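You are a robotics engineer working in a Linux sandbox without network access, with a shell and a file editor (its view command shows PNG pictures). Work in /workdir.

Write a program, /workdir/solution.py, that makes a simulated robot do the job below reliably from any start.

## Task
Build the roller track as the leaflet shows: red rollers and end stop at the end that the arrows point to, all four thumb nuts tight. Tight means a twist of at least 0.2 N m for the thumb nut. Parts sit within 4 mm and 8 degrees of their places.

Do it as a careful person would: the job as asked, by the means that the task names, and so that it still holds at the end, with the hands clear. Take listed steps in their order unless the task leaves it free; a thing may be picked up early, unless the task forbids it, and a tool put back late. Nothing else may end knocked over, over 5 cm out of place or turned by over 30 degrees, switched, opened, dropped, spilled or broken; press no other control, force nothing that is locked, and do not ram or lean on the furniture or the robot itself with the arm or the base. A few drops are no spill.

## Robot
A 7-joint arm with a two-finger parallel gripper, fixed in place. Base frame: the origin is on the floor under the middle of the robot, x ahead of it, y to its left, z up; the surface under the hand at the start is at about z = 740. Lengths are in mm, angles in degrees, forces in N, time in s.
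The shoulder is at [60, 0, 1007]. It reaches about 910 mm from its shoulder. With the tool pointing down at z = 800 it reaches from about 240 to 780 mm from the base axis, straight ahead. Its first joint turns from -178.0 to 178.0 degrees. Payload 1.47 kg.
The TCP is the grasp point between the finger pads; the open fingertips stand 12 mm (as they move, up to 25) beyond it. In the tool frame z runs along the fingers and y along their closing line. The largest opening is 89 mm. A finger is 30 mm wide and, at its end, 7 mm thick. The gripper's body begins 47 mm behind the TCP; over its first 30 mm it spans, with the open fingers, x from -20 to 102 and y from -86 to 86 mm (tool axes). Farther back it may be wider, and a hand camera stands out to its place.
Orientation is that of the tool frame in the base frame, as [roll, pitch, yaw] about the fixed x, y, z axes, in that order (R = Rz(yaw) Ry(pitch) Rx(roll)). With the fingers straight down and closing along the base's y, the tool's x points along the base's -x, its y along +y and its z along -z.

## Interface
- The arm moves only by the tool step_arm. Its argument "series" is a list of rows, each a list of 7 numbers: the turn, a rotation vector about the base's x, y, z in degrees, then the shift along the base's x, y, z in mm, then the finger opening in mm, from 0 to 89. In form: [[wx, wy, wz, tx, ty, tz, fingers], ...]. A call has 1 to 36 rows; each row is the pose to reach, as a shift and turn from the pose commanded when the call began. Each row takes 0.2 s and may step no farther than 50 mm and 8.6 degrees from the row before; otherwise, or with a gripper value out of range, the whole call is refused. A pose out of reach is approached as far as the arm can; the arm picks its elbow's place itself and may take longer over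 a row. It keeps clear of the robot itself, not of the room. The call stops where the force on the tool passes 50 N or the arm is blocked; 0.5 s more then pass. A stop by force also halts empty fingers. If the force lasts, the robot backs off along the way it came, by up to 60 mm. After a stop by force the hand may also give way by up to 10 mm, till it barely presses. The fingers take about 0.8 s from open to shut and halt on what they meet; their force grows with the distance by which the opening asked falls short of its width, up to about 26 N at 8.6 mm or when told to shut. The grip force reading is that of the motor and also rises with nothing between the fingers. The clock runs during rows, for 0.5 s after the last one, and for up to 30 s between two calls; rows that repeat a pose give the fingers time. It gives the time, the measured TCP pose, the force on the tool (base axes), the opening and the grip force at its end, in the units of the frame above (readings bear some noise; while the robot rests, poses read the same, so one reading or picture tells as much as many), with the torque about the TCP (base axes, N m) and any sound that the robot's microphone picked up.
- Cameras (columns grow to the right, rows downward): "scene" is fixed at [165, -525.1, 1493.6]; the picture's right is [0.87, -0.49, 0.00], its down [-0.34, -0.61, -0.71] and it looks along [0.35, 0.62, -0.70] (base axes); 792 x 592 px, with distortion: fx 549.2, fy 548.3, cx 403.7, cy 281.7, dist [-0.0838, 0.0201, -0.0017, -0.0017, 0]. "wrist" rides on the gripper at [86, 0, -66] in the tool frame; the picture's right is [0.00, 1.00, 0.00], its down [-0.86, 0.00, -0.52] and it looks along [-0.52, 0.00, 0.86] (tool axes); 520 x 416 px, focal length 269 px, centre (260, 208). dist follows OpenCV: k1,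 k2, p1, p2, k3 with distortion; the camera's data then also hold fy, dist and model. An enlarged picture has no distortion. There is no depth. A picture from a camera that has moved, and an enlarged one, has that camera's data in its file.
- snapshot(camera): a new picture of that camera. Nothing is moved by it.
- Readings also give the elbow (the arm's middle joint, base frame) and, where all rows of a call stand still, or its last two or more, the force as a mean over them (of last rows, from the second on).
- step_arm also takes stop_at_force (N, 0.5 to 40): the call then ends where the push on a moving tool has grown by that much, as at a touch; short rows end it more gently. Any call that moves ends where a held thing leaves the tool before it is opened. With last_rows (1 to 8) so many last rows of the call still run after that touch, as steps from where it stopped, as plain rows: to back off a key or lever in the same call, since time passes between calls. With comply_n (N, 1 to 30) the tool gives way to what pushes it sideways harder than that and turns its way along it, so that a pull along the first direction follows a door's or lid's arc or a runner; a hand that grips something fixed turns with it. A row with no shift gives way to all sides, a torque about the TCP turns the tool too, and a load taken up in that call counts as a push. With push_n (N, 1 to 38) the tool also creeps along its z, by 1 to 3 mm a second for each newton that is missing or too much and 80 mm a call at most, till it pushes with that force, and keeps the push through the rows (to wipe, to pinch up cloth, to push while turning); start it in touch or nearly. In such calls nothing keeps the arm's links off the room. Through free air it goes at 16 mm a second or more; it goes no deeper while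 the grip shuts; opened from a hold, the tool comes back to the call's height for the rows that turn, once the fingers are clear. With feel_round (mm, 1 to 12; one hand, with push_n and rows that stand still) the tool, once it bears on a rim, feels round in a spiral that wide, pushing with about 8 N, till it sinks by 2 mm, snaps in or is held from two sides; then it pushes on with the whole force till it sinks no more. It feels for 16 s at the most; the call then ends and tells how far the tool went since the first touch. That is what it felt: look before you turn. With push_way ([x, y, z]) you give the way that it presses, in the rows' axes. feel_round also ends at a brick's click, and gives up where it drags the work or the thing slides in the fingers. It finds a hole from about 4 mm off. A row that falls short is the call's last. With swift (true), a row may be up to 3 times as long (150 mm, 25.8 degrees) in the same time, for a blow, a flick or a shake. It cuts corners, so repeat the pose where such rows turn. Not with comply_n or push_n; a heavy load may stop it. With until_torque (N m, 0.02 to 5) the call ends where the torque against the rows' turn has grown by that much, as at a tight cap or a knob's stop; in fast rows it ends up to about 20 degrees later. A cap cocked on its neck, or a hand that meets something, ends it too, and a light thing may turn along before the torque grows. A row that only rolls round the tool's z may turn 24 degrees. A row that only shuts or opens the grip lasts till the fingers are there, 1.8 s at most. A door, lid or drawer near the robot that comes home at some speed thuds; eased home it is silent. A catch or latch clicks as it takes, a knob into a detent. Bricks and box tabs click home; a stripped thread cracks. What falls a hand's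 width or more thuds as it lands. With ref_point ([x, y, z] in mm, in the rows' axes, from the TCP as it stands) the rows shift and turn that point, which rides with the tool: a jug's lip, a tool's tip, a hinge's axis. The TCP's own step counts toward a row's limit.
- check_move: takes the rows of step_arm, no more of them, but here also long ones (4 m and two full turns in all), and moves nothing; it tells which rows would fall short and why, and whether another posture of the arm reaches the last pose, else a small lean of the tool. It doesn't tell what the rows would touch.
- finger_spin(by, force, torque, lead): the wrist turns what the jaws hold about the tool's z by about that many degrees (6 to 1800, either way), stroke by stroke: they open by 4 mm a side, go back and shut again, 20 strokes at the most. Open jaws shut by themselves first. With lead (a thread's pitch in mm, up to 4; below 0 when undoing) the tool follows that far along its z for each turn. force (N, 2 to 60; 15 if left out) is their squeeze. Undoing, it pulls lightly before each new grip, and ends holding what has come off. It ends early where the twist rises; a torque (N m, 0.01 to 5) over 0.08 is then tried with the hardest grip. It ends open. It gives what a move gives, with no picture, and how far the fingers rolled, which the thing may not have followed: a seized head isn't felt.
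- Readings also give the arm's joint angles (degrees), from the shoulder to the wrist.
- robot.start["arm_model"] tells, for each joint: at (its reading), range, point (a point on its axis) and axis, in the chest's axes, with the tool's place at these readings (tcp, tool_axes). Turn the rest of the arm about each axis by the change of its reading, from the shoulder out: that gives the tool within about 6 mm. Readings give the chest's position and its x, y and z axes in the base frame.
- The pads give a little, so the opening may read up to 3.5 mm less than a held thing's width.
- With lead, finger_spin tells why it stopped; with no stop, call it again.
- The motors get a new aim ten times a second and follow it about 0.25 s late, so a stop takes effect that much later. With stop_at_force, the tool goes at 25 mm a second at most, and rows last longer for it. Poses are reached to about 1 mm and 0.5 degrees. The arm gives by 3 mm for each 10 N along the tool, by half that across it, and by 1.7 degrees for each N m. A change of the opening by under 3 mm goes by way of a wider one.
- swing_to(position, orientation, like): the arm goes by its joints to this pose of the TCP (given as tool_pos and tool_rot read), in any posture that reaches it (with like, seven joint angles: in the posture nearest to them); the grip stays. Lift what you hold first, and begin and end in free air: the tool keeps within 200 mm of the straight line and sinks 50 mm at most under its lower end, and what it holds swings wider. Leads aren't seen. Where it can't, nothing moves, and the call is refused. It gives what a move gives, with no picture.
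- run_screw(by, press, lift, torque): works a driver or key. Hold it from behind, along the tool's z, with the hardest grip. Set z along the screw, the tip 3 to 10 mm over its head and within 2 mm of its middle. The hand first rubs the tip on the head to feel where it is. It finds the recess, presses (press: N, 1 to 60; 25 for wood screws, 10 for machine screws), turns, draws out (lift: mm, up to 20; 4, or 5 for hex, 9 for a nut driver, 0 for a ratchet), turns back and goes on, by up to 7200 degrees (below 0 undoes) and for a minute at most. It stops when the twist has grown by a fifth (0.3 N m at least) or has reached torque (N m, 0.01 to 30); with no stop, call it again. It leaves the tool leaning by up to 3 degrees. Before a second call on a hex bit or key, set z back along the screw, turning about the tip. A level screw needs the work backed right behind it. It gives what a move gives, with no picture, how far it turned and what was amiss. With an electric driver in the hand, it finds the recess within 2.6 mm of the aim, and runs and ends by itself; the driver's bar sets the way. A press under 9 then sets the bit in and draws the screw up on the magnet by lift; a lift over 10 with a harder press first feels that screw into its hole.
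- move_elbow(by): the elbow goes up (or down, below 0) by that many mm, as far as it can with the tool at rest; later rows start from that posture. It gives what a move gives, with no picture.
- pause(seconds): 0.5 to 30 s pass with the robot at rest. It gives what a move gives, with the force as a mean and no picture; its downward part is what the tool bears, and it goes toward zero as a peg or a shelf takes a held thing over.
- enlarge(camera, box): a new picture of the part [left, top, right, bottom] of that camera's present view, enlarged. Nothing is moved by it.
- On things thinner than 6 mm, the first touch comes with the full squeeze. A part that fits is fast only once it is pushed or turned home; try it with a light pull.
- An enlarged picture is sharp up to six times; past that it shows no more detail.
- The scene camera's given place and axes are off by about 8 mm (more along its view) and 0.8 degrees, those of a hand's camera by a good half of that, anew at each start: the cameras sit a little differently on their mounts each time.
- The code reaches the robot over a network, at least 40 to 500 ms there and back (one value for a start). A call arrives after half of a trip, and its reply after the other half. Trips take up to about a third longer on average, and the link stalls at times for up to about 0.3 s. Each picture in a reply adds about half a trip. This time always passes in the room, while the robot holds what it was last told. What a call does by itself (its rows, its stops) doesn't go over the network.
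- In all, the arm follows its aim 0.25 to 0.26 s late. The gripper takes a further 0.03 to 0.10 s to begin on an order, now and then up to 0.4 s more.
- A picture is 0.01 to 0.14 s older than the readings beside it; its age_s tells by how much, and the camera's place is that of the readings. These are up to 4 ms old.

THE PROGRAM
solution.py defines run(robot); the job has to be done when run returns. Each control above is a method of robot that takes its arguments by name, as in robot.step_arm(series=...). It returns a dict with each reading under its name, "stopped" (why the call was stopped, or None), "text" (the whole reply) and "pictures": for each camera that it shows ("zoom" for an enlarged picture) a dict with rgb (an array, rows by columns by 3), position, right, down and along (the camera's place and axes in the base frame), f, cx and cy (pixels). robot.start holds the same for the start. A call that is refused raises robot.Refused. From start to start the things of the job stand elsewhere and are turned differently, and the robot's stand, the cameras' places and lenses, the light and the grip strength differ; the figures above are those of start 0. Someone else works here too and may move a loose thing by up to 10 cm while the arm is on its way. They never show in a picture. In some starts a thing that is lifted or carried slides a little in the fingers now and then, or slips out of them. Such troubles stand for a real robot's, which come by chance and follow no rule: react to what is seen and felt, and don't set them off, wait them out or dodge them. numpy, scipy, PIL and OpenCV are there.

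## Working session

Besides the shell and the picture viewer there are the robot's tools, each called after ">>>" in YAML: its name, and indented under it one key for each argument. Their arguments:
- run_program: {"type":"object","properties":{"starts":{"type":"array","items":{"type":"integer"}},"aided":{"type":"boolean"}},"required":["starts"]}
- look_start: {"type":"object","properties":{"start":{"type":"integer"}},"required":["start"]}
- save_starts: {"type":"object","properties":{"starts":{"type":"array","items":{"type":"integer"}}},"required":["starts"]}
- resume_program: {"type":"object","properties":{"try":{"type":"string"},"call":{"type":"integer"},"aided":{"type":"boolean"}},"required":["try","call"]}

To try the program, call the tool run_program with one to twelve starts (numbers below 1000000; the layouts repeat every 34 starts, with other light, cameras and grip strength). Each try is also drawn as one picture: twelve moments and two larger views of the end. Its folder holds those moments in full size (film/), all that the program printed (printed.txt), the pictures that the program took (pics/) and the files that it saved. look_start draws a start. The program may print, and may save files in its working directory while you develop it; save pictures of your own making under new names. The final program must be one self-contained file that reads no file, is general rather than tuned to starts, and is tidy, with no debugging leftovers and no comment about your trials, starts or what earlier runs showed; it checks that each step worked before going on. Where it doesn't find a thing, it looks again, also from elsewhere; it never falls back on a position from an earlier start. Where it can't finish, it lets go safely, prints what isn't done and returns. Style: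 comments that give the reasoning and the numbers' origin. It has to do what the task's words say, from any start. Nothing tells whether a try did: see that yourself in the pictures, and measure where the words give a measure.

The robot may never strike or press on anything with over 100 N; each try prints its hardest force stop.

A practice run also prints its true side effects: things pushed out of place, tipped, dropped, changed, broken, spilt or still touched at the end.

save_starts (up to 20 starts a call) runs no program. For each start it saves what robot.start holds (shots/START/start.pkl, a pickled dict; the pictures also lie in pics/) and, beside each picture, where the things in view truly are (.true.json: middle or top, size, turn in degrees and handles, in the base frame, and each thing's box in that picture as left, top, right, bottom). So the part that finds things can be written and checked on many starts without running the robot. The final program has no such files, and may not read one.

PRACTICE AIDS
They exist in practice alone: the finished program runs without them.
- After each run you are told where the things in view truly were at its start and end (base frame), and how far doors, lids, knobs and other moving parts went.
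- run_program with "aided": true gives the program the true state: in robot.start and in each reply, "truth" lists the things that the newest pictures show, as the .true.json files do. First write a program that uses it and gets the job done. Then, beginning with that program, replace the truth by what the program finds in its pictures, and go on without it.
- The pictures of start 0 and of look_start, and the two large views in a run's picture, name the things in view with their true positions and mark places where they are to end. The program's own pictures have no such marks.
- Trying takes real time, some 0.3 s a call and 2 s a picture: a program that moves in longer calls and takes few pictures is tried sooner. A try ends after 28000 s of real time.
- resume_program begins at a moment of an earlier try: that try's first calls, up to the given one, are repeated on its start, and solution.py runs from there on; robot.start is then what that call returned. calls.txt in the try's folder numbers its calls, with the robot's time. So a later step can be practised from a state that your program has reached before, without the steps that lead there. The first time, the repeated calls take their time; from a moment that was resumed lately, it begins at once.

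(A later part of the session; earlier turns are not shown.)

```bash
cd /workdir; cat src/p1_geom.py src/p2_shapes.py
```

```text
import collections
import contextlib
import functools
import itertools

import cv2
import numpy as np
from scipy import ndimage
from scipy.optimize import least_squares
from scipy.spatial import ConvexHull
from scipy.spatial.transform import Rotation


def frame(at=(0, 0, 0), turn=(0, 0, 0)):
    """A 4 x 4 pose from a place and a rotation vector in degrees."""
    pose = np.eye(4)
    pose[:3, :3] = Rotation.from_rotvec(np.array(turn, float), degrees=True).as_matrix()
    pose[:3, 3] = at
    return pose


def flat(x, y, z, yaw=0.0):
    return frame((x, y, z), (0, 0, yaw))


def inv(pose):
    return np.linalg.inv(pose)


def apply(pose, points):
    return np.asarray(points, float) @ pose[:3, :3].T + pose[:3, 3]


def turn_of(pose):
    return Rotation.from_matrix(pose[:3, :3]).as_rotvec(degrees=True)


def yaw_of(pose):
    return np.degrees(np.arctan2(pose[1, 0], pose[0, 0]))


def tilt_of(pose):
    return np.degrees(np.arccos(np.clip(pose[2, 2], -1, 1)))


def raised(pose, by):
    return flat(0, 0, by) @ pose


def gap(a, b):
    """Distance (mm) and angle (degrees) between two poses."""
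    return np.linalg.norm(a[:3, 3] - b[:3, 3]), np.linalg.norm(turn_of(inv(a) @ b))


DOWN = frame(turn=(180, 0, 0))
MOUNT = frame((86.3, 0, -66.35), (0, -31.15, 0)) @ frame(turn=(0, 0, 90))


class Kinematics:
    def __init__(self, start):
        model = start["arm_model"]
        chest = np.eye(4)
        chest[:3, :3] = np.array(start["chest axes"]).T
        chest[:3, 3] = start["chest position"]
        self.at = np.array(model["at"])
        self.range = np.array(model["range"])
        self.points = apply(chest, model["point"])
        axes = np.array(model["axis"]) @ chest[:3, :3].T
        self.axes = axes / np.linalg.norm(axes, axis=1)[:, None]
        self.tool = np.eye(4)
        self.tool[:3, :3] = Rotation.from_matrix(chest[:3, :3] @ np.array(model["tool_axes"]).T).as_matrix()
        self.tool[:3, 3] = apply(chest, model["tcp"])
        self.shoulder = self.points[1]

    def forward(self, joints):
        turns = Rotation.from_rotvec(self.axes * (joints - self.at)[:, None], degrees=True).as_matrix()
        R, t = np.eye(3), np.zeros(3)
        axes, points = np.empty((7, 3)), np.empty((7, 3))
        for i, (turn, point) in enumerate(zip(turns, self.points)):
            axes[i], points[i] = R @ self.axes[i], R @ point + t
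            R = R @ turn
            t = points[i] - R @ point
        pose = np.eye(4)
        pose[:3, :3], pose[:3, 3] = R @ self.tool[:3, :3], R @ self.tool[:3, 3] + t
        return pose, axes, points

    def way(self, a, b, step):
        """Tool poses from one posture to another, the joints turning by at most so many degrees."""
        return [self.forward(joints)[0] for joints in np.linspace(a, b, int(np.abs(b - a).max() / step) + 2)]

    def posture(self, pose, stretch=42.0):
        x, y = pose[:2, 3] - self.shoulder[:2]
        bearing = np.degrees(np.arctan2(y, x))
        joints = np.array([bearing, 15, 0, 95, 0, 70, (bearing - yaw_of(pose) + 180) % 360 - 180])
        used = [0, 1, 3, 4, 5, 6]
        for _ in range(40):
            now, axes, points = self.forward(joints)
            error = np.r_[pose[:3, 3] - now[:3, 3], 200 * np.radians(turn_of(pose @ inv(now)))]
            if np.abs(error).max() < 0.2:
                joints[6] = (joints[6] + 180) % 360 - 180
                inside = (joints > self.range[:, 0] + 12) & (joints < self.range[:, 1] - 12)
                return joints if inside.all() and joints[3] >= stretch else None
            J = np.c_[np.cross(axes, now[:3, 3] - points), 200 * axes].T[:, used]
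            step = np.degrees(np.linalg.solve(J.T @ J + 25 * np.eye(6), J.T @ error))
            joints[used] += step * min(1, 25 / np.abs(step).max())
            if joints[3] < stretch - 14:
                return None
        return None


def aimed(point, yaw, distance, slant):
    """Tool pose whose camera looks at a point, slant degrees off the vertical."""
    camera = flat(*point, yaw) @ frame(turn=(0, slant - 31.15, 0)) @ DOWN @ frame(turn=turn_of(MOUNT)) @ frame((0, 0, -distance))
    return camera @ inv(MOUNT)
class Shape:
    """A part as the camera and the planner need it, in the part's own frame.

    Edge samples (point, tangent, tube radius) are fitted to pictures. Blocks and rods hide
    edges and are obstacles. Core points lie inside the part and must show its colour.
    """

    def __init__(self, name, colour):
        self.name, self.colour = name, colour
        self.edges = np.zeros((0, 7))
        self.blocks, self.rods = [], []

    def line(self, a, b, radius=0.0, spacing=4.0):
        a, b = np.array(a, float), np.array(b, float)
        length = np.linalg.norm(b - a)
        count = max(2, round(length / spacing))
        rows = [[*(a + (b - a) * (i + 1) / (count + 1)), *(b - a) / length, radius] for i in range(count)]
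        self.edges = np.vstack([self.edges, rows])

    def outline(self, x0, x1, y0, y1, z, spacing=4.0):
        corners = [(x0, y0, z), (x1, y0, z), (x1, y1, z), (x0, y1, z)]
        for i in range(4):
            self.line(corners[i - 1], corners[i], spacing=spacing)

    def ring(self, centre, radius, axis=2, count=24):
        u, v = np.eye(3)[(axis + 1) % 3], np.eye(3)[(axis + 2) % 3]
        t = np.arange(count)[:, None] * 2 * np.pi / count
        points = np.array(centre) + radius * (np.cos(t) * u + np.sin(t) * v)
        self.edges = np.vstack([self.edges, np.c_[points, np.cos(t) * v - np.sin(t) * u, np.zeros(count)]])

    def rod(self, a, b, radius, spacing=3.0):
        self.rods.append((np.array(a, float), np.array(b, float), radius))
        for side in (-1, 1):
            self.line(a, b, side * radius, spacing)

    def block(self, low, high, top=True, bottom=True, uprights=True, spacing=4.0):
        self.blocks.append((np.array(low, float), np.array(high, float)))
        for z, wanted in ((high[2], top), (low[2], bottom)):
            if wanted:
                self.outline(low[0], high[0], low[1], high[1], z, spacing)
        if uprights:
            for x in (low[0], high[0]):
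                for y in (low[1], high[1]):
                    self.line((x, y, low[2]), (x, y, high[2]))

    def finish(self, core=()):
        self.core = np.array(core, float)
        self.pieces = [box_edges(low, high) for low, high in self.blocks]
        for a, b, radius in self.rods:
            rim = np.roll(disc(radius, 0), np.abs(b - a).argmax() + 1, axis=1)
            self.pieces.append(np.vstack([rim + centre for centre in np.linspace(a, b, int(np.linalg.norm(b - a) / 12) + 2)]))
        self.hull = np.vstack(self.pieces)
        self.low, self.high = self.hull.min(0), self.hull.max(0)
        self.corners = grid(*zip(self.low, self.high))
        return self

    def contour(self, eye):
        """The edge points; a rod's two side lines depend on where it is seen from."""
        points, tangents, radii = self.edges[:, :3], self.edges[:, 3:6], self.edges[:, 6:]
        side = np.cross(tangents, points - eye)
        return points + radii * side / (np.linalg.norm(side, axis=1, keepdims=True) + 1e-9)

    def hides(self, points, eye, grow):
        """Which points lie behind this shape, grown by so many mm, as seen from the eye."""
        rays = eye - points
        hidden = np.zeros(len(points), bool)
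        with np.errstate(all="ignore"):
            for low, high in self.blocks:
                a, b = (low - grow - points) / rays, (high + grow - points) / rays
                hidden |= np.minimum(a, b).max(1).clip(0) < np.maximum(a, b).min(1).clip(max=1)
            for a, b, radius in self.rods:
                length = np.linalg.norm(b - a)
                axis = (b - a) / length
                start, speed = (points - a) @ axis, rays @ axis
                q, d = points - a - start[:, None] * axis, rays - speed[:, None] * axis
                dd, qd = (d * d).sum(1), (q * d).sum(1)
                root = np.sqrt(qd * qd - dd * ((q * q).sum(1) - (radius + grow) ** 2))
                t0, t1 = (-grow - start) / speed, (length + grow - start) / speed
                enter = np.maximum((-qd - root) / dd, np.minimum(t0, t1))
                leave = np.minimum((-qd + root) / dd, np.maximum(t0, t1))
                hidden |= enter.clip(0) < leave.clip(max=1)
        return hidden

    def distance(self, points):
        """Distances of these points from the shape, below zero inside it."""
        beyond = [np.maximum(low - points, points - high) for low, high in self.blocks]
        for a, b, radius in self.rods:
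            out = np.abs(points - (a + b) / 2)
            along = out @ (a != b) - np.linalg.norm(b - a) / 2
            beyond.append(np.c_[along, np.linalg.norm(out * (a == b), axis=1) - radius])
        return np.min([np.linalg.norm(out.clip(0), axis=1) + out.max(1).clip(max=0) for out in beyond], 0)


def clearance(a, a_pose, b, b_pose, enough):
    """Distance between two shapes, but no more than enough."""
    least = enough
    for one, other, pose in ((a, b, inv(a_pose) @ b_pose), (b, a, inv(b_pose) @ a_pose)):
        corners = apply(pose, other.corners)
        if (corners.min(0) > one.high + enough).any() or (corners.max(0) < one.low - enough).any():
            return enough
        points = apply(pose, other.hull)
        points = points[((points > one.low - enough) & (points < one.high + enough)).all(1)]
        if len(points):
            least = min(least, one.distance(points).min())
    return least


def grid(xs, ys, zs):
    return np.stack(np.meshgrid(xs, ys, zs, indexing="ij"), -1).reshape(-1, 3).astype(float)


def box_edges(low, high, spacing=10.0):
    """Points along the twelve edges of a box."""
    ends = [(a, b) for a, b in zip(low, high)]
    lines = [np.linspace(a, b, int((b - a) / spacing) + 2) for a, b in ends]
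    return np.vstack([grid(*[lines[j] if j == i else ends[j] for j in range(3)]) for i in range(3)])


def disc(radius, z):
    t = np.radians(np.arange(0, 360, 20))
    return np.c_[radius * np.cos(t), radius * np.sin(t), np.full(len(t), z)]


STUD_X, STUD_Y, STUD_TOP = 68.0, 47.0, 65.0
PLATE_TOP, RAIL_TOP, BAR_TOP = 10.0, 40.0, 56.0
NOTCH_PITCH, AXLE_HEIGHT, PEG_X = 34.0, 31.0, 148.0


def make_base():
    shape = Shape("track base", "grey")
    shape.block((-169.2, -74.4, 0), (169.2, 74.4, PLATE_TOP), bottom=False, uprights=False, spacing=6)
    for y in (-65.5, 65.5):
        shape.line((-60, y - 3, PLATE_TOP), (-60, y + 3, PLATE_TOP))
        for side in (-1, 1):
            shape.line((-60, y + 3 * side, PLATE_TOP), (30, y + 3 * side, PLATE_TOP))
            shape.line((30, y + 7.5 * side, PLATE_TOP), (60.7, y, PLATE_TOP))
            shape.line((30, y + 7.5 * side, PLATE_TOP), (30, y + 3 * side, PLATE_TOP))
            stud = (side * STUD_X, np.sign(y) * STUD_Y)
            shape.rod((*stud, PLATE_TOP), (*stud, STUD_TOP - 1), 4)
            shape.ring((*stud, STUD_TOP), 2.9, count=10)
    return shape.finish(grid(np.arange(-160, 161, 10), np.arange(-55, 56, 11), [PLATE_TOP]))


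def make_arrows():
    shape = Shape("arrows", "yellow")
    for y in (-65.5, 65.5):
        shape.blocks.append((np.array([-60, y - 3, PLATE_TOP - 1]), np.array([30, y + 3, PLATE_TOP])))
        shape.blocks.append((np.array([30, y - 7.5, PLATE_TOP - 1]), np.array([61, y + 7.5, PLATE_TOP])))
    return shape.finish()


def make_rail():
    shape = Shape("notched rail", "black")
    shape.block((-159.8, -8.9, 0), (159.8, 8.9, 18), top=False, uprights=False, spacing=6)
    cuts = [-159.8] + [(i - 3.5) * NOTCH_PITCH + side * 5 for i in range(8) for side in (-1, 1)] + [159.8]
    for x0, x1 in zip(cuts[::2], cuts[1::2]):
        shape.block((x0, -8.9, 0), (x1, 8.9, 29.8), bottom=False, uprights=False)
    for side in (-1, 1):
        for z in (0, 29.8):
            shape.ring((side * STUD_X, 0, z), 4.8)
        for y in (-8.9, 8.9):
            shape.line((side * 159.8, y, 0), (side * 159.8, y, 30))
    return shape.finish(grid(np.arange(-155, 156, 5), [-4, 4], [14]))


def make_bar():
    shape = Shape("guide bar", "blue")
    shape.block((-159.8, -8.75, 0), (159.8, 8.75, 15.9), spacing=5)
    for side in (-1, 1):
        for z in (0, 15.9):
            shape.ring((side * STUD_X, 0, z), 4.6)
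        shape.rod((side * PEG_X, 0, 16), (side * PEG_X, 0, 26), 3.9, 2)
    return shape.finish(grid(np.arange(-155, 156, 5), [-4, 4], [8]))


def make_roller(name, colour):
    shape = Shape(name, colour)
    shape.rod((-34.7, 0, 0), (34.7, 0, 0), 11)
    for side in (-1, 1):
        shape.ring((side * 34.7, 0, 0), 11, axis=0, count=32)
        shape.ring((side * 36, 0, 0), 9.7, axis=0, count=32)
        shape.rod((side * 36, 0, 0), (side * 50.5, 0, 0), 3)
        shape.ring((side * 51, 0, 0), 2.6, axis=0, count=12)
    return shape.finish(grid(np.arange(-30, 31, 5), [-5, 0, 5], [0]))


def make_nut():
    shape = Shape("thumb nut", "brass")
    shape.rod((0, 0, 6), (0, 0, 15.9), 12.7, 2)
    shape.rod((0, 0, 0), (0, 0, 6), 8)
    shape.ring((0, 0, 15.9), 12.7, count=36)
    shape.ring((0, 0, 6), 12.7, count=36)
    shape.ring((0, 0, 15.9), 4.2, count=36)
    shape.ring((0, 0, 0), 7.9, count=24)
    shape.ring((0, 0, 0), 4.2, count=24)
    return shape.finish(disc(8.5, 13))


def make_sensor():
    shape = Shape("tray sensor", "yellow")
    shape.rod((0, 0, 10.3), (0, 0, 29.4), 11.9, 2)
    shape.rod((0, 0, 0), (0, 0, 10), 7.8)
    shape.ring((0, 0, 29.3), 11.7, count=24)
    shape.ring((0, 0, 10.6), 11.7, count=36)
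    shape.ring((0, 0, 30), 3.1, count=20)
    shape.ring((0, 0, 0.5), 7.7, count=24)
    return shape.finish(disc(7.5, 21))


def make_stop():
    shape = Shape("end stop", "orange")
    shape.block((-55.7, -9.8, 0), (55.7, 9.8, 19.7), spacing=3)
    for side in (-1, 1):
        shape.ring((side * STUD_Y, 0, 0), 5)
    shape.blocks.append((np.array([-28.0, -12, 3]), np.array([28.0, 12, 17])))
    return shape.finish(grid(np.arange(-50, 51, 5), [-5, 0, 5], [16]))


def make_bridge():
    shape = Shape("sensor bridge", "white")
    shape.block((-55.8, -13.8, 40), (55.8, 13.8, 49.7), bottom=False, spacing=3)
    shape.ring((0, 0, 49.7), 8.6, count=32)
    for side in (-1, 1):
        shape.line((-38, side * 13.8, 40), (38, side * 13.8, 40))
        x0, x1 = sorted((side * 38.2, side * 55.8))
        shape.block((x0, -13.8, 0), (x1, 13.8, 40), top=False)
        shape.ring((side * STUD_Y, 0, 0), 5)
    core = grid(np.arange(-50, 51, 5), [-8, 0, 8], [48])
    return shape.finish(core[np.abs(core[:, 0]) > 12])


def make_leaflet():
    """An A3 sheet that leans back by 30 degrees; x runs along its foot, y away from the reader."""
    shape = Shape("leaflet", "paper")
    lean = np.tan(np.radians(30))
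    shape.line((-210, 0, 0), (210, 0, 0), spacing=6)
    for x in (-210, 210):
        shape.line((x, 0, 0), (x, 120 * lean, 120))
    for z in range(0, 260, 20):
        shape.blocks.append((np.array([-210, z * lean + 3, z]), np.array([210, 190, z + 20.0])))
    return shape.finish([(x, z * lean, z) for x in range(-200, 201, 8) for z in (8, 14, 20, 26)])


def make_spools():
    """The stack of spools beside the leaflet's left edge, in the leaflet's frame, with room to spare."""
    shape = Shape("spools", "black")
    shape.block((-460, 30, 0), (-210, 280, 210))
    return shape.finish()


BASE, RAIL, BAR, NUT = make_base(), make_rail(), make_bar(), make_nut()
PLAIN, BRAKE = make_roller("plain roller", "steel"), make_roller("red roller", "red")
SENSOR, STOP, BRIDGE = make_sensor(), make_stop(), make_bridge()
ARROWS, LEAFLET, SPOOLS = make_arrows(), make_leaflet(), make_spools()
ROLLERS, ROUND = (PLAIN, BRAKE), (NUT, SENSOR)


def fingertip(opening):
    """How far the fingertips stand beyond the TCP; they swing on links."""
    return np.interp(opening, (0, 20, 30, 40, 60, 75, 89), (24.5, 25.2, 24.9, 24.0, 21.2, 17.5, 12.3))


def hand_boxes(opening):
    """Finger, its rib and its links, for each side, in the tool frame."""
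    inner, tip = opening / 2, fingertip(opening)
    one = np.array([[(-15, inner, tip - 42), (15, inner + 7, tip)],
                    [(-10, inner + 7, tip - 42), (10, inner + 13, tip - 19)],
                    [(-18, inner - 1, tip - 60), (18, inner + 22, tip - 40)],
                    [(-20, inner - 3, -80), (20, inner + 45, tip - 60)]])
    return np.vstack([one, np.sort(one * (1, -1, 1), axis=1)])


@functools.lru_cache(maxsize=None)
def hand(opening):
    """Fingers, body, camera and wrist, in the tool frame."""
    shape = Shape("hand", "black")
    shape.blocks = list(hand_boxes(opening))
    for low, high in (((-22, -60, -80), (102, 60, -47)), ((60, -24, -115), (122, 24, -47)),
                      ((-65, -60, -260), (60, 60, -80))):
        shape.block(low, high, top=False, bottom=False, uprights=False)
    return shape.finish()
```

```bash
cd /workdir; cat src/p3_vision.py
```

```text
# Colours as ranges of (brightness, log red/green, log green/blue), all relative to the table top,
# which takes out the light and the camera's cast.
COLOURS = {
    "grey": [((0.5, 1.3), (-0.2, 0.02), (-0.35, -0.11))],
    "black": [((0.0, 0.58), (-0.2, 0.02), (-0.35, -0.04))],
    "blue": [((0.2, 1.5), (-1.5, -0.28), (-1.2, -0.35))],
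    "red": [((0.2, 1.3), (0.5, 2.0), (-0.2, 0.2))],
    "orange": [((0.35, 1.5), (0.3, 0.85), (0.22, 1.0))],
    "yellow": [((0.4, 1.7), (-0.05, 0.28), (0.4, 2.0))],
    "brass": [((0.25, 2.5), (-0.08, 0.35), (0.25, 2.0)), ((1.35, 2.5), (-0.12, 0.2), (-0.22, 0.25))],
    "white": [((1.05, 2.5), (-0.15, 0.03), (-0.3, -0.08))],
    "pale": [((0.4, 2.5), (-0.15, 0.06), (-0.32, -0.07))],
    "steel": [((0.62, 2.5), (-0.15, 0.1), (-0.3, -0.08))],
    "table": [((0.5, 1.3), (-0.07, 0.07), (-0.09, 0.13))],
    "paper": [((1.0, 2.5), (-0.15, 0.03), (-0.3, -0.05))],
}


# A part that lies any way up also shows its shaded faces.
SHADED = {"white": "pale", "steel": "pale", "grey": "pale"}
MOUNT_SPREAD = np.array([4, 4, 5, 0.5, 0.5, 0.5])


class View:
    """One picture of the hand camera, with the mount's error taken out."""

    def __init__(self, picture, opening, eyes):
        self.eyes = eyes
        self.rgb = cv2.GaussianBlur(picture["rgb"].astype(np.float32), (0, 0), 0.7)
        self.size = np.array(self.rgb.shape[1::-1])
        self.f, self.centre = picture["f"], np.array([picture["cx"], picture["cy"]]) - 0.5
        self.given = np.eye(4)
        self.given[:3, :3] = Rotation.from_matrix(np.c_[picture["right"], picture["down"], picture["along"]]).as_matrix()
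        self.given[:3, 3] = picture["position"]
        self.tool = self.given @ inv(MOUNT)
        self.opening = opening
        self.cache = {}

    @property
    def camera(self):
        return self.given @ self.eyes.mount_error

    def project(self, points):
        local = apply(inv(self.camera), points)
        return local[..., :2] / local[..., 2:].clip(1) * self.f + self.centre

    def sample(self, image, pixels, how=cv2.INTER_LINEAR):
        # OpenCV takes the places as a picture of limited width.
        count = pixels.size // 2
        rows = np.zeros((count // 512 + 1, 512, 2), np.float32)
        rows.reshape(-1, 2)[:count] = pixels.reshape(-1, 2)
        values = cv2.remap(image, rows, None, how).reshape(-1, *image.shape[2:])
        return values[:count].reshape(pixels.shape[:-1] + image.shape[2:])

    def free(self):
        """1 where the picture shows the room, 0 at its border and on the fingers."""
        margin = 1.0 if self.eyes.calibrated else 7.0
        if ("free", margin) not in self.cache:
            mask = np.zeros(self.rgb.shape[:2], np.uint8)
            mask[4:-4, 4:-4] = 1
            for low, high in hand_boxes(self.opening):
                corners = self.project(apply(self.tool, grid(*zip(low - margin, high + margin))))
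                cv2.fillConvexPoly(mask, cv2.convexHull(corners.astype(np.int32)), 0)
            self.cache["free", margin] = mask
        return self.cache["free", margin]

    def shows(self, points, others=()):
        """Which of these points are in sight, given other (shape, pose) things in the way."""
        pixels = self.project(points)
        seen = self.sample(self.free(), pixels, cv2.INTER_NEAREST) > 0
        for shape, pose in others:
            corners = self.project(apply(pose, grid(*zip(shape.low - 1, shape.high + 1))))
            behind = seen & (pixels > corners.min(0)).all(1) & (pixels < corners.max(0)).all(1)
            if behind.any():
                back = inv(pose)
                seen[behind] = ~shape.hides(apply(back, points[behind]), apply(back, self.camera[:3, 3]), 1.0)
        return seen

    def coloured(self, colour):
        """+1 where the picture has this colour, -1 where not, 0 where nothing is seen."""
        if "tones" not in self.cache:
            ratio = (self.rgb + 8) / (self.eyes.table_colour + 8)
            logs = np.log(ratio)
            self.cache["tones"] = ratio.mean(2), logs[..., 0] - logs[..., 1], logs[..., 1] - logs[..., 2]
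        if colour not in self.cache:
            hit = np.any([np.all([(tone > low) & (tone < high) for tone, (low, high) in zip(self.cache["tones"], ranges)], 0)
                          for ranges in COLOURS[colour]], 0)
            self.cache[colour] = np.where(hit, 1, -1).astype(np.float32)
        return self.cache[colour] * self.free()

    def unexplained(self, colour, things):
        """As coloured, but 0 also where one of these known things accounts for the colour."""
        votes = self.coloured(SHADED.get(colour, colour))
        for shape, pose in things:
            outline = np.zeros(votes.shape, np.uint8)
            for piece in shape.pieces:
                if (apply(inv(self.camera) @ pose, piece)[:, 2] > 10).all():
                    cv2.fillConvexPoly(outline, cv2.convexHull(self.project(apply(pose, piece)).round().astype(np.int32)), 1)
            # Known things are placed to about 2 mm.
            margin = int(2 * self.f / np.linalg.norm(self.camera[:3, 3] - pose[:3, 3])) + 2
            outline = cv2.dilate(outline, np.ones((2 * margin + 1,) * 2))
            votes[(outline > 0) & (votes > 0) & (self.coloured(SHADED.get(shape.colour, shape.colour)) > 0)] = 0
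        return votes

    def on_level(self, pixel, z):
        """Where a pixel's ray meets a level plane."""
        ray = self.camera[:3, :3] @ np.r_[(pixel - self.centre) / self.f, 1]
        return self.camera[:3, 3] + ray * (z - self.camera[2, 3]) / ray[2]

    def grain(self, blur):
        """Edge direction as a doubled angle, of length near 1 on any clear edge, dark or bright."""
        blur = max(0.6, round(blur * 2) / 2)
        if blur not in self.cache:
            smooth = cv2.GaussianBlur(self.rgb, (0, 0), blur)
            level = smooth.mean(2, keepdims=True) + 25
            gy, gx = (g / level for g in np.gradient(smooth, axis=(0, 1)))
            xx, yy, xy = (gx * gx).sum(2), (gy * gy).sum(2), (gx * gy).sum(2)
            faint = (0.07 / np.hypot(blur, 1)) ** 2
            self.cache[blur] = (np.dstack([xx - yy, 2 * xy]) / (xx + yy + faint)[..., None]).astype(np.float32)
        return self.cache[blur]

    def edge_offsets(self, pixels, normals, reach):
        """Distance along each normal to the clearest near edge, and whether there is one."""
        steps = np.arange(-int(reach) - 3, int(reach) + 4)
        along = normals[:, ::-1] * (-1, 1)
        across = steps[None, :, None] * normals[:, None]
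        profile = np.mean([self.sample(self.rgb, (pixels + side * along)[:, None] + across, cv2.INTER_CUBIC)
                           for side in (-1, 0, 1)], 0)
        slope = np.linalg.norm(profile[:, 2:] - profile[:, :-2], axis=2)
        contrast = (slope / (profile[:, 1:-1].mean(2) + 25))[:, 1:-1]
        peak = (slope[:, 1:-1] >= slope[:, 2:]) & (slope[:, 1:-1] > slope[:, :-2]) & (contrast > 0.05)
        score = peak * contrast.clip(max=0.5) ** 0.7 * np.exp(-0.5 * (steps[2:-2] / (0.6 * reach)) ** 2)
        rows, best = np.arange(len(pixels)), score.argmax(1)
        before, at, after = (slope[rows, best + i] for i in range(3))
        return steps[best + 2] + 0.5 * (before - after) / np.minimum(before - 2 * at + after, -1e-6), score[rows, best] > 0


class Trace:
    """The edges of one shape that one view can see."""

    def __init__(self, view, shape, pose, others=(), offset=np.eye(4)):
        self.view = view
        eye = apply(inv(pose @ offset), view.camera[:3, 3])
        points = shape.contour(eye)
        keep = view.shows(apply(pose @ offset, points), others)
        if shape is not LEAFLET:
            keep &= ~shape.hides(points, eye, -0.3)
        self.points, self.tangents = apply(offset, points[keep]), shape.edges[keep, 3:6] @ offset[:3, :3].T

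    def linear(self, pose):
        """Pixels, edge normals, pixels per mm, and how the pixels move with the part and the camera."""
        into = inv(self.view.camera) @ pose
        local = apply(into, self.points)
        depth = local[:, 2:].clip(1)
        scale = self.view.f / depth
        by_local = np.zeros((len(local), 2, 3))
        by_local[:, 0, 0] = by_local[:, 1, 1] = 1
        by_local[:, :, 2] = -local[:, :2] / depth
        by_local *= scale[..., None]
        by_shift = by_local @ into[:3, :3]
        by_part = np.concatenate([by_shift, np.radians(np.cross(self.points[:, None], by_shift))], 2)
        by_camera = -np.concatenate([by_local, np.radians(np.cross(local[:, None], by_local))], 2)
        tangents = np.einsum("nij,nj->ni", by_shift, self.tangents)
        normals = tangents[:, ::-1] * (-1, 1) / (np.linalg.norm(tangents, axis=1, keepdims=True) + 1e-9)
        return local[:, :2] * scale + self.view.centre, normals, np.median(scale), by_part, by_camera

    def agreement(self, pose, moves, blur_mm):
        """Summed agreement of model and picture edges for each small move of the part."""
        pixels, normals, scale, by_part, _ = self.linear(pose)
        grain = self.view.sample(self.view.grain(blur_mm * scale), pixels + np.einsum("nij,mj->mni", by_part, moves))
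        return grain[..., 0] @ (normals[:, 0] ** 2 - normals[:, 1] ** 2) + grain[..., 1] @ (2 * normals.prod(1))


def traces_of(views, shape, pose, others):
    """The traces of a shape, or of a rigid group given as a list of (shape, offset)."""
    group = shape if isinstance(shape, list) else [(shape, np.eye(4))]
    traces = []
    for i, (member, offset) in enumerate(group):
        rest = list(others) + [(other, pose @ place) for j, (other, place) in enumerate(group) if j != i]
        traces += [Trace(view, member, pose, rest, offset) for view in views]
    return [trace for trace in traces if len(trace.points) >= 8]


def moved(pose, move):
    return pose @ frame(move[:3], move[3:])


def search(views, shape, pose, spans, others=(), step=1.5):
    """The best pose on a grid of shifts (mm) and turns (degrees) about the part's own axes."""
    traces = traces_of(views, shape, pose, others)
    if not traces:
        return pose
    turn_step = np.degrees(1.3 * step / max(np.abs(t.points).max() for t in traces))
    axes = [np.linspace(-span, span, 2 * int(np.ceil(span / size)) + 1)
            for span, size in zip(spans, [step] * 3 + [turn_step] * 3)]
    moves = np.stack(np.meshgrid(*axes), -1).reshape(-1, 6)
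    score = np.concatenate([sum(t.agreement(pose, some, 0.5 * step) for t in traces)
                            for some in np.array_split(moves, len(moves) // 2000 + 1)])
    return moved(pose, moves[score.argmax()])


def refine(views, shape, pose, freedom, others=(), reaches=(2.5, 1.5, 1.0, 0.7), mount_freedom=0.0):
    """Robust least squares of model edges on picture edges.

    Freedom is how far each of the part's six moves may be expected to go; mount_freedom the same
    for the camera on its mount. Reaches are the distances in mm within which edges are sought.
    """
    spread = np.maximum(np.r_[freedom, np.broadcast_to(mount_freedom, 6)], 1e-4)
    total = np.zeros(12)
    eyes = views[0].eyes
    for reach in reaches:
        rows, gaps, widths = [], [], []
        for trace in traces_of(views, shape, pose, others):
            pixels, normals, scale, by_part, by_camera = trace.linear(pose)
            width = max(reach * scale, 2.0)
            offsets, found = trace.view.edge_offsets(pixels, normals, width)
            # An edge is placed to about 0.4 pixels, and the model is true to about 0.2 mm.
            noise = np.hypot(0.4, 0.2 * scale)
            rows.append(np.einsum("ni,nij->nj", normals, np.concatenate([by_part, by_camera], 2))[found] / noise)
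            gaps.append(offsets[found] / noise)
            widths.append(np.full(found.sum(), 0.4 * width / noise))
        if not rows:
            break
        rows, gaps, widths = np.vstack(rows), np.concatenate(gaps), np.concatenate(widths)
        step = np.zeros(12)
        for _ in range(5):
            # Neighbouring samples share their errors, so ten count as one.
            weights = 0.1 / (1 + ((gaps - rows @ step) / widths) ** 2) ** 2
            step = np.linalg.solve(rows.T @ (weights[:, None] * rows) + np.diag(spread ** -2.0),
                                   rows.T @ (weights * gaps) - total / spread ** 2)
        total += step
        pose = moved(pose, step[:6])
        if np.any(mount_freedom):
            eyes.mount_error = moved(eyes.mount_error, step[6:])
    return pose


def edge_score(views, shape, pose, others=(), blur=0.3):
    """Near 1 where all the edges in sight are in the pictures, near 0 where they are not."""
    traces = traces_of(views, shape, pose, others)
    return float(sum(t.agreement(pose, np.zeros((1, 6)), blur)[0] for t in traces) / max(1, sum(len(t.points) for t in traces)))


def judge(views, shape, pose, others=()):
    """How well edges and colour agree with the part being there (each up to 1), and the share in sight."""
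    core = apply(pose, shape.core)
    seen = np.array([view.shows(core, others) for view in views])
    colours = np.array([view.sample(view.coloured(shape.colour), view.project(core)) for view in views])
    return edge_score(views, shape, pose, others), float((colours[seen] > 0).sum() / max(1, seen.sum())), float(seen.any(0).mean())


def blobs(views, shape, rest, centre, radius, most):
    """Poses, best first, at which the part's outline covers its colour and little else.

    Rest is the part's pose lying at the origin's x and y. The pictures are mapped onto the level of
    the part's middle, where its outline has its true size.
    """
    cell = 3.0
    core = apply(rest, shape.core)
    xs, ys = (np.arange(c - radius, c + radius, cell) for c in centre[:2])
    plane = grid(xs, ys, [core[:, 2].mean()]).reshape(len(xs), len(ys), 3)
    maps = np.array([view.sample(view.coloured(shape.colour), view.project(plane)) for view in views])
    level = maps.sum(0) / np.maximum(np.abs(maps).sum(0), 1)
    corners = apply(rest, shape.hull if shape is not LEAFLET else grid([-210, 210], [0, 60], [0]))[:, :2]
    low, high = corners.min(0), corners.max(0)
    if shape in ROLLERS:
        low[0], high[0] = -36, 36
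    half = int(np.linalg.norm(np.maximum(-low, high) + 14) / cell) + 1
    cells = grid(*[np.arange(-half, half + 1) * cell] * 2, [0])
    if shape is LEAFLET:
        yaws = np.arange(-126, -53, 3)
    elif shape in ROUND:
        yaws = [0]
    else:
        yaws = np.arange(0, 180, 2.5 if high[0] > 100 else 6)
    scores = []
    for yaw in yaws:
        local = apply(flat(0, 0, 0, -yaw), cells)[:, :2]
        outside = np.maximum(low - local, local - high).max(1)
        if len(yaws) == 1:
            outside = np.linalg.norm(local, axis=1) - high[0]
        inner, outer = outside < -1.5, (outside > 5) & (outside < 14)
        if shape is LEAFLET:
            outer &= local[:, 1] < 15
        kernel = (inner / inner.sum() - outer / outer.sum()) / 2
        scores.append(cv2.filter2D(level, -1, kernel.reshape(2 * half + 1, -1), borderType=cv2.BORDER_CONSTANT))
    scores = np.array(scores)
    best, which = scores.max(0), scores.argmax(0)
    poses = []
    while len(poses) < most and best.max() > 0.25:
        i, j = np.unravel_index(best.argmax(), best.shape)
        spot = flat(xs[i], ys[j], 0, yaws[which[i, j]])
        poses.append(spot @ rest)
        near = np.abs(apply(inv(spot), plane)[..., :2])
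        best[(near < (0.8 * (high - low)).clip(20)).all(2)] = 0
    return poses


def cloud(views, shape, spot, floor, things, allowed):
    """The lump of space near a spot that has the part's colour from all sides."""
    size = np.linalg.norm(shape.high - shape.low)
    cell, half = (2.0 if shape in ROUND else 3.0), 0.6 * size + 35
    axes = [np.arange(c - half, c + half, cell) for c in spot[:2]] + [np.arange(floor + 1, floor + 110, cell)]
    points = grid(*axes)
    votes = np.array([view.sample(view.unexplained(shape.colour, things), view.project(points), cv2.INTER_NEAREST) for view in views])
    likely = np.flatnonzero(((votes > 0).sum(0) >= 2) & allowed(points))
    votes = votes[:, likely] * [view.shows(points[likely], things) for view in views]
    solid = np.zeros(len(points), bool)
    solid[likely] = (votes > 0).sum(0) - 2.5 * (votes < 0).sum(0) > 1.2
    solid = solid.reshape([len(axis) for axis in axes])
    lumps = (ndimage.label(ndimage.binary_dilation(solid, iterations=2))[0] * solid).ravel()
    # Voxels count the more, the more views agree on them and the nearer they are to the spot.
    weights = np.zeros(len(points))
    weights[likely] = votes.sum(0).clip(0) ** 2 * np.exp(-2 * (np.linalg.norm((points[likely] - spot)[:, :2], axis=1) / half) ** 2)
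    return points[lumps == np.bincount(lumps, weights, minlength=2)[1:].argmax() + 1]


def fit_anyhow(views, shape, lump, others):
    """The part's pose in a lump of its colour, whichever way up it lies."""
    middle, starts = lump.mean(0), []
    if shape in ROUND:
        # Directions of the axis about 20 degrees apart, in a spiral over the sphere.
        turns = [flat(0, 0, 0, 137.5 * i) @ frame(turn=(np.degrees(np.arccos(z)), 0, 0)) for i, z in enumerate(np.linspace(1, -1, 100))]
        spans, step = (6, 6, 6, 0, 0, 0), 2
    else:
        axis = np.linalg.eigh(np.cov(lump.T))[1][:, -1]
        middle = middle + axis * np.percentile((lump - middle) @ axis, (1, 99)).mean()
        along = flat(0, 0, 0, np.degrees(np.arctan2(axis[1], axis[0]))) @ frame(turn=(0, -np.degrees(np.arcsin(axis[2])), 0))
        turns = [along @ frame(turn=(roll, 0, 0)) for roll in ((0,) if shape in ROLLERS else range(0, 360, 15))]
        spans, step = ((0, 7, 7, 0, 2, 2) if shape in (RAIL, BAR) else (7, 7, 7, 0, 6, 6)), 2.5
    for turn in turns:
        pose = search(views, shape, frame(middle) @ turn @ frame(-(shape.low + shape.high) / 2), spans, others, step)
        starts.append((edge_score(views, shape, pose, others, 1.0), pose))
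    fits = []
    freedom = (4, 4, 4, 8 * (shape not in ROLLERS), 8, 8 * (shape not in ROUND))
    for _, pose in sorted(starts, key=lambda start: -start[0])[:8]:
        pose = refine(views, shape, pose, freedom, others, (3, 2))
        if shape in (RAIL, BAR):
            pose = search(views, shape, pose, (40, 0, 0, 0, 0, 0), others)
        fits.append(refine(views, shape, pose, freedom, others))
    return max(fits, key=lambda pose: edge_score(views, shape, pose, others))


def along_arrows(views, base):
    """The base's pose, turned if need be so that its x runs the way the arrows point."""
    barbs = grid([33, 35, 37, 39], [-70.3, -60.7, 60.7, 70.3], [PLATE_TOP])
    ways = [base, base @ flat(0, 0, 0, 180)]
    yellow = [sum(view.sample(view.coloured("yellow"), view.project(apply(way, barbs))).sum() for view in views)
              for way in ways]
    log("arrows", yellow)  #dbg
    return ways[int(np.argmax(yellow))]


class Eyes:
    def __init__(self):
        self.mount_error = np.eye(4)
        self.calibrated = False
        self.table_colour = None

    def learn_table_colour(self, views, table):
        """The table is the commonest colour on the work surface in front of the robot."""
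        points = grid(np.arange(400, 760, 6), np.arange(-450, 450, 6), [table])
        colours = np.vstack([view.sample(view.rgb, view.project(points))[view.shows(points)] for view in views])
        tones = -np.diff(np.log(colours + 8), axis=1)
        counts, a, b = np.histogram2d(*tones.T, bins=np.arange(-1, 1, 0.02))
        i, j = np.unravel_index(cv2.GaussianBlur(counts, (0, 0), 1).argmax(), counts.shape)
        self.table_colour = np.median(colours[np.linalg.norm(tones - (a[i] + 0.01, b[j] + 0.01), axis=1) < 0.04], 0)

    def calibrate(self, views, base):
        """Finds the camera's error on its mount, and the base's pose, from views of the base.

        The error shifts the base by up to 15 mm in a picture, more than lies between neighbouring
        edges. So each view is first fitted alone, and these fits give the start for the joint one.
        """
        marks = grid([-120, 0, 120], [-60, 60], [PLATE_TOP])
        seen = []
        for view in views:
            alone = search([view], BASE, base, (18, 18, 12, 0, 0, 2), step=3)
            alone = refine([view], BASE, alone, (5, 5, 5, 1, 1, 1), reaches=(4, 3, 2, 1.5))
            seen.append(view.project(apply(alone, marks)))

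        def misfit(x):
            self.mount_error = frame(x[4:7], x[7:])
            points = apply(base @ flat(*x[:4]), marks)
            gaps = [(view.project(points) - pixels).ravel() * 250 / view.f for view, pixels in zip(views, seen)]
            return np.r_[np.concatenate(gaps), x[2] / 3, x[4:] / MOUNT_SPREAD]

        x = least_squares(misfit, np.zeros(10), loss="soft_l1").x
        self.mount_error = frame(x[4:7], x[7:])
        return refine(views, BASE, base @ flat(*x[:4]), (5, 5, 1, 0, 0, 1), reaches=(2.5, 2, 1.5, 1, 0.7, 0.7),
                      mount_freedom=MOUNT_SPREAD)
```

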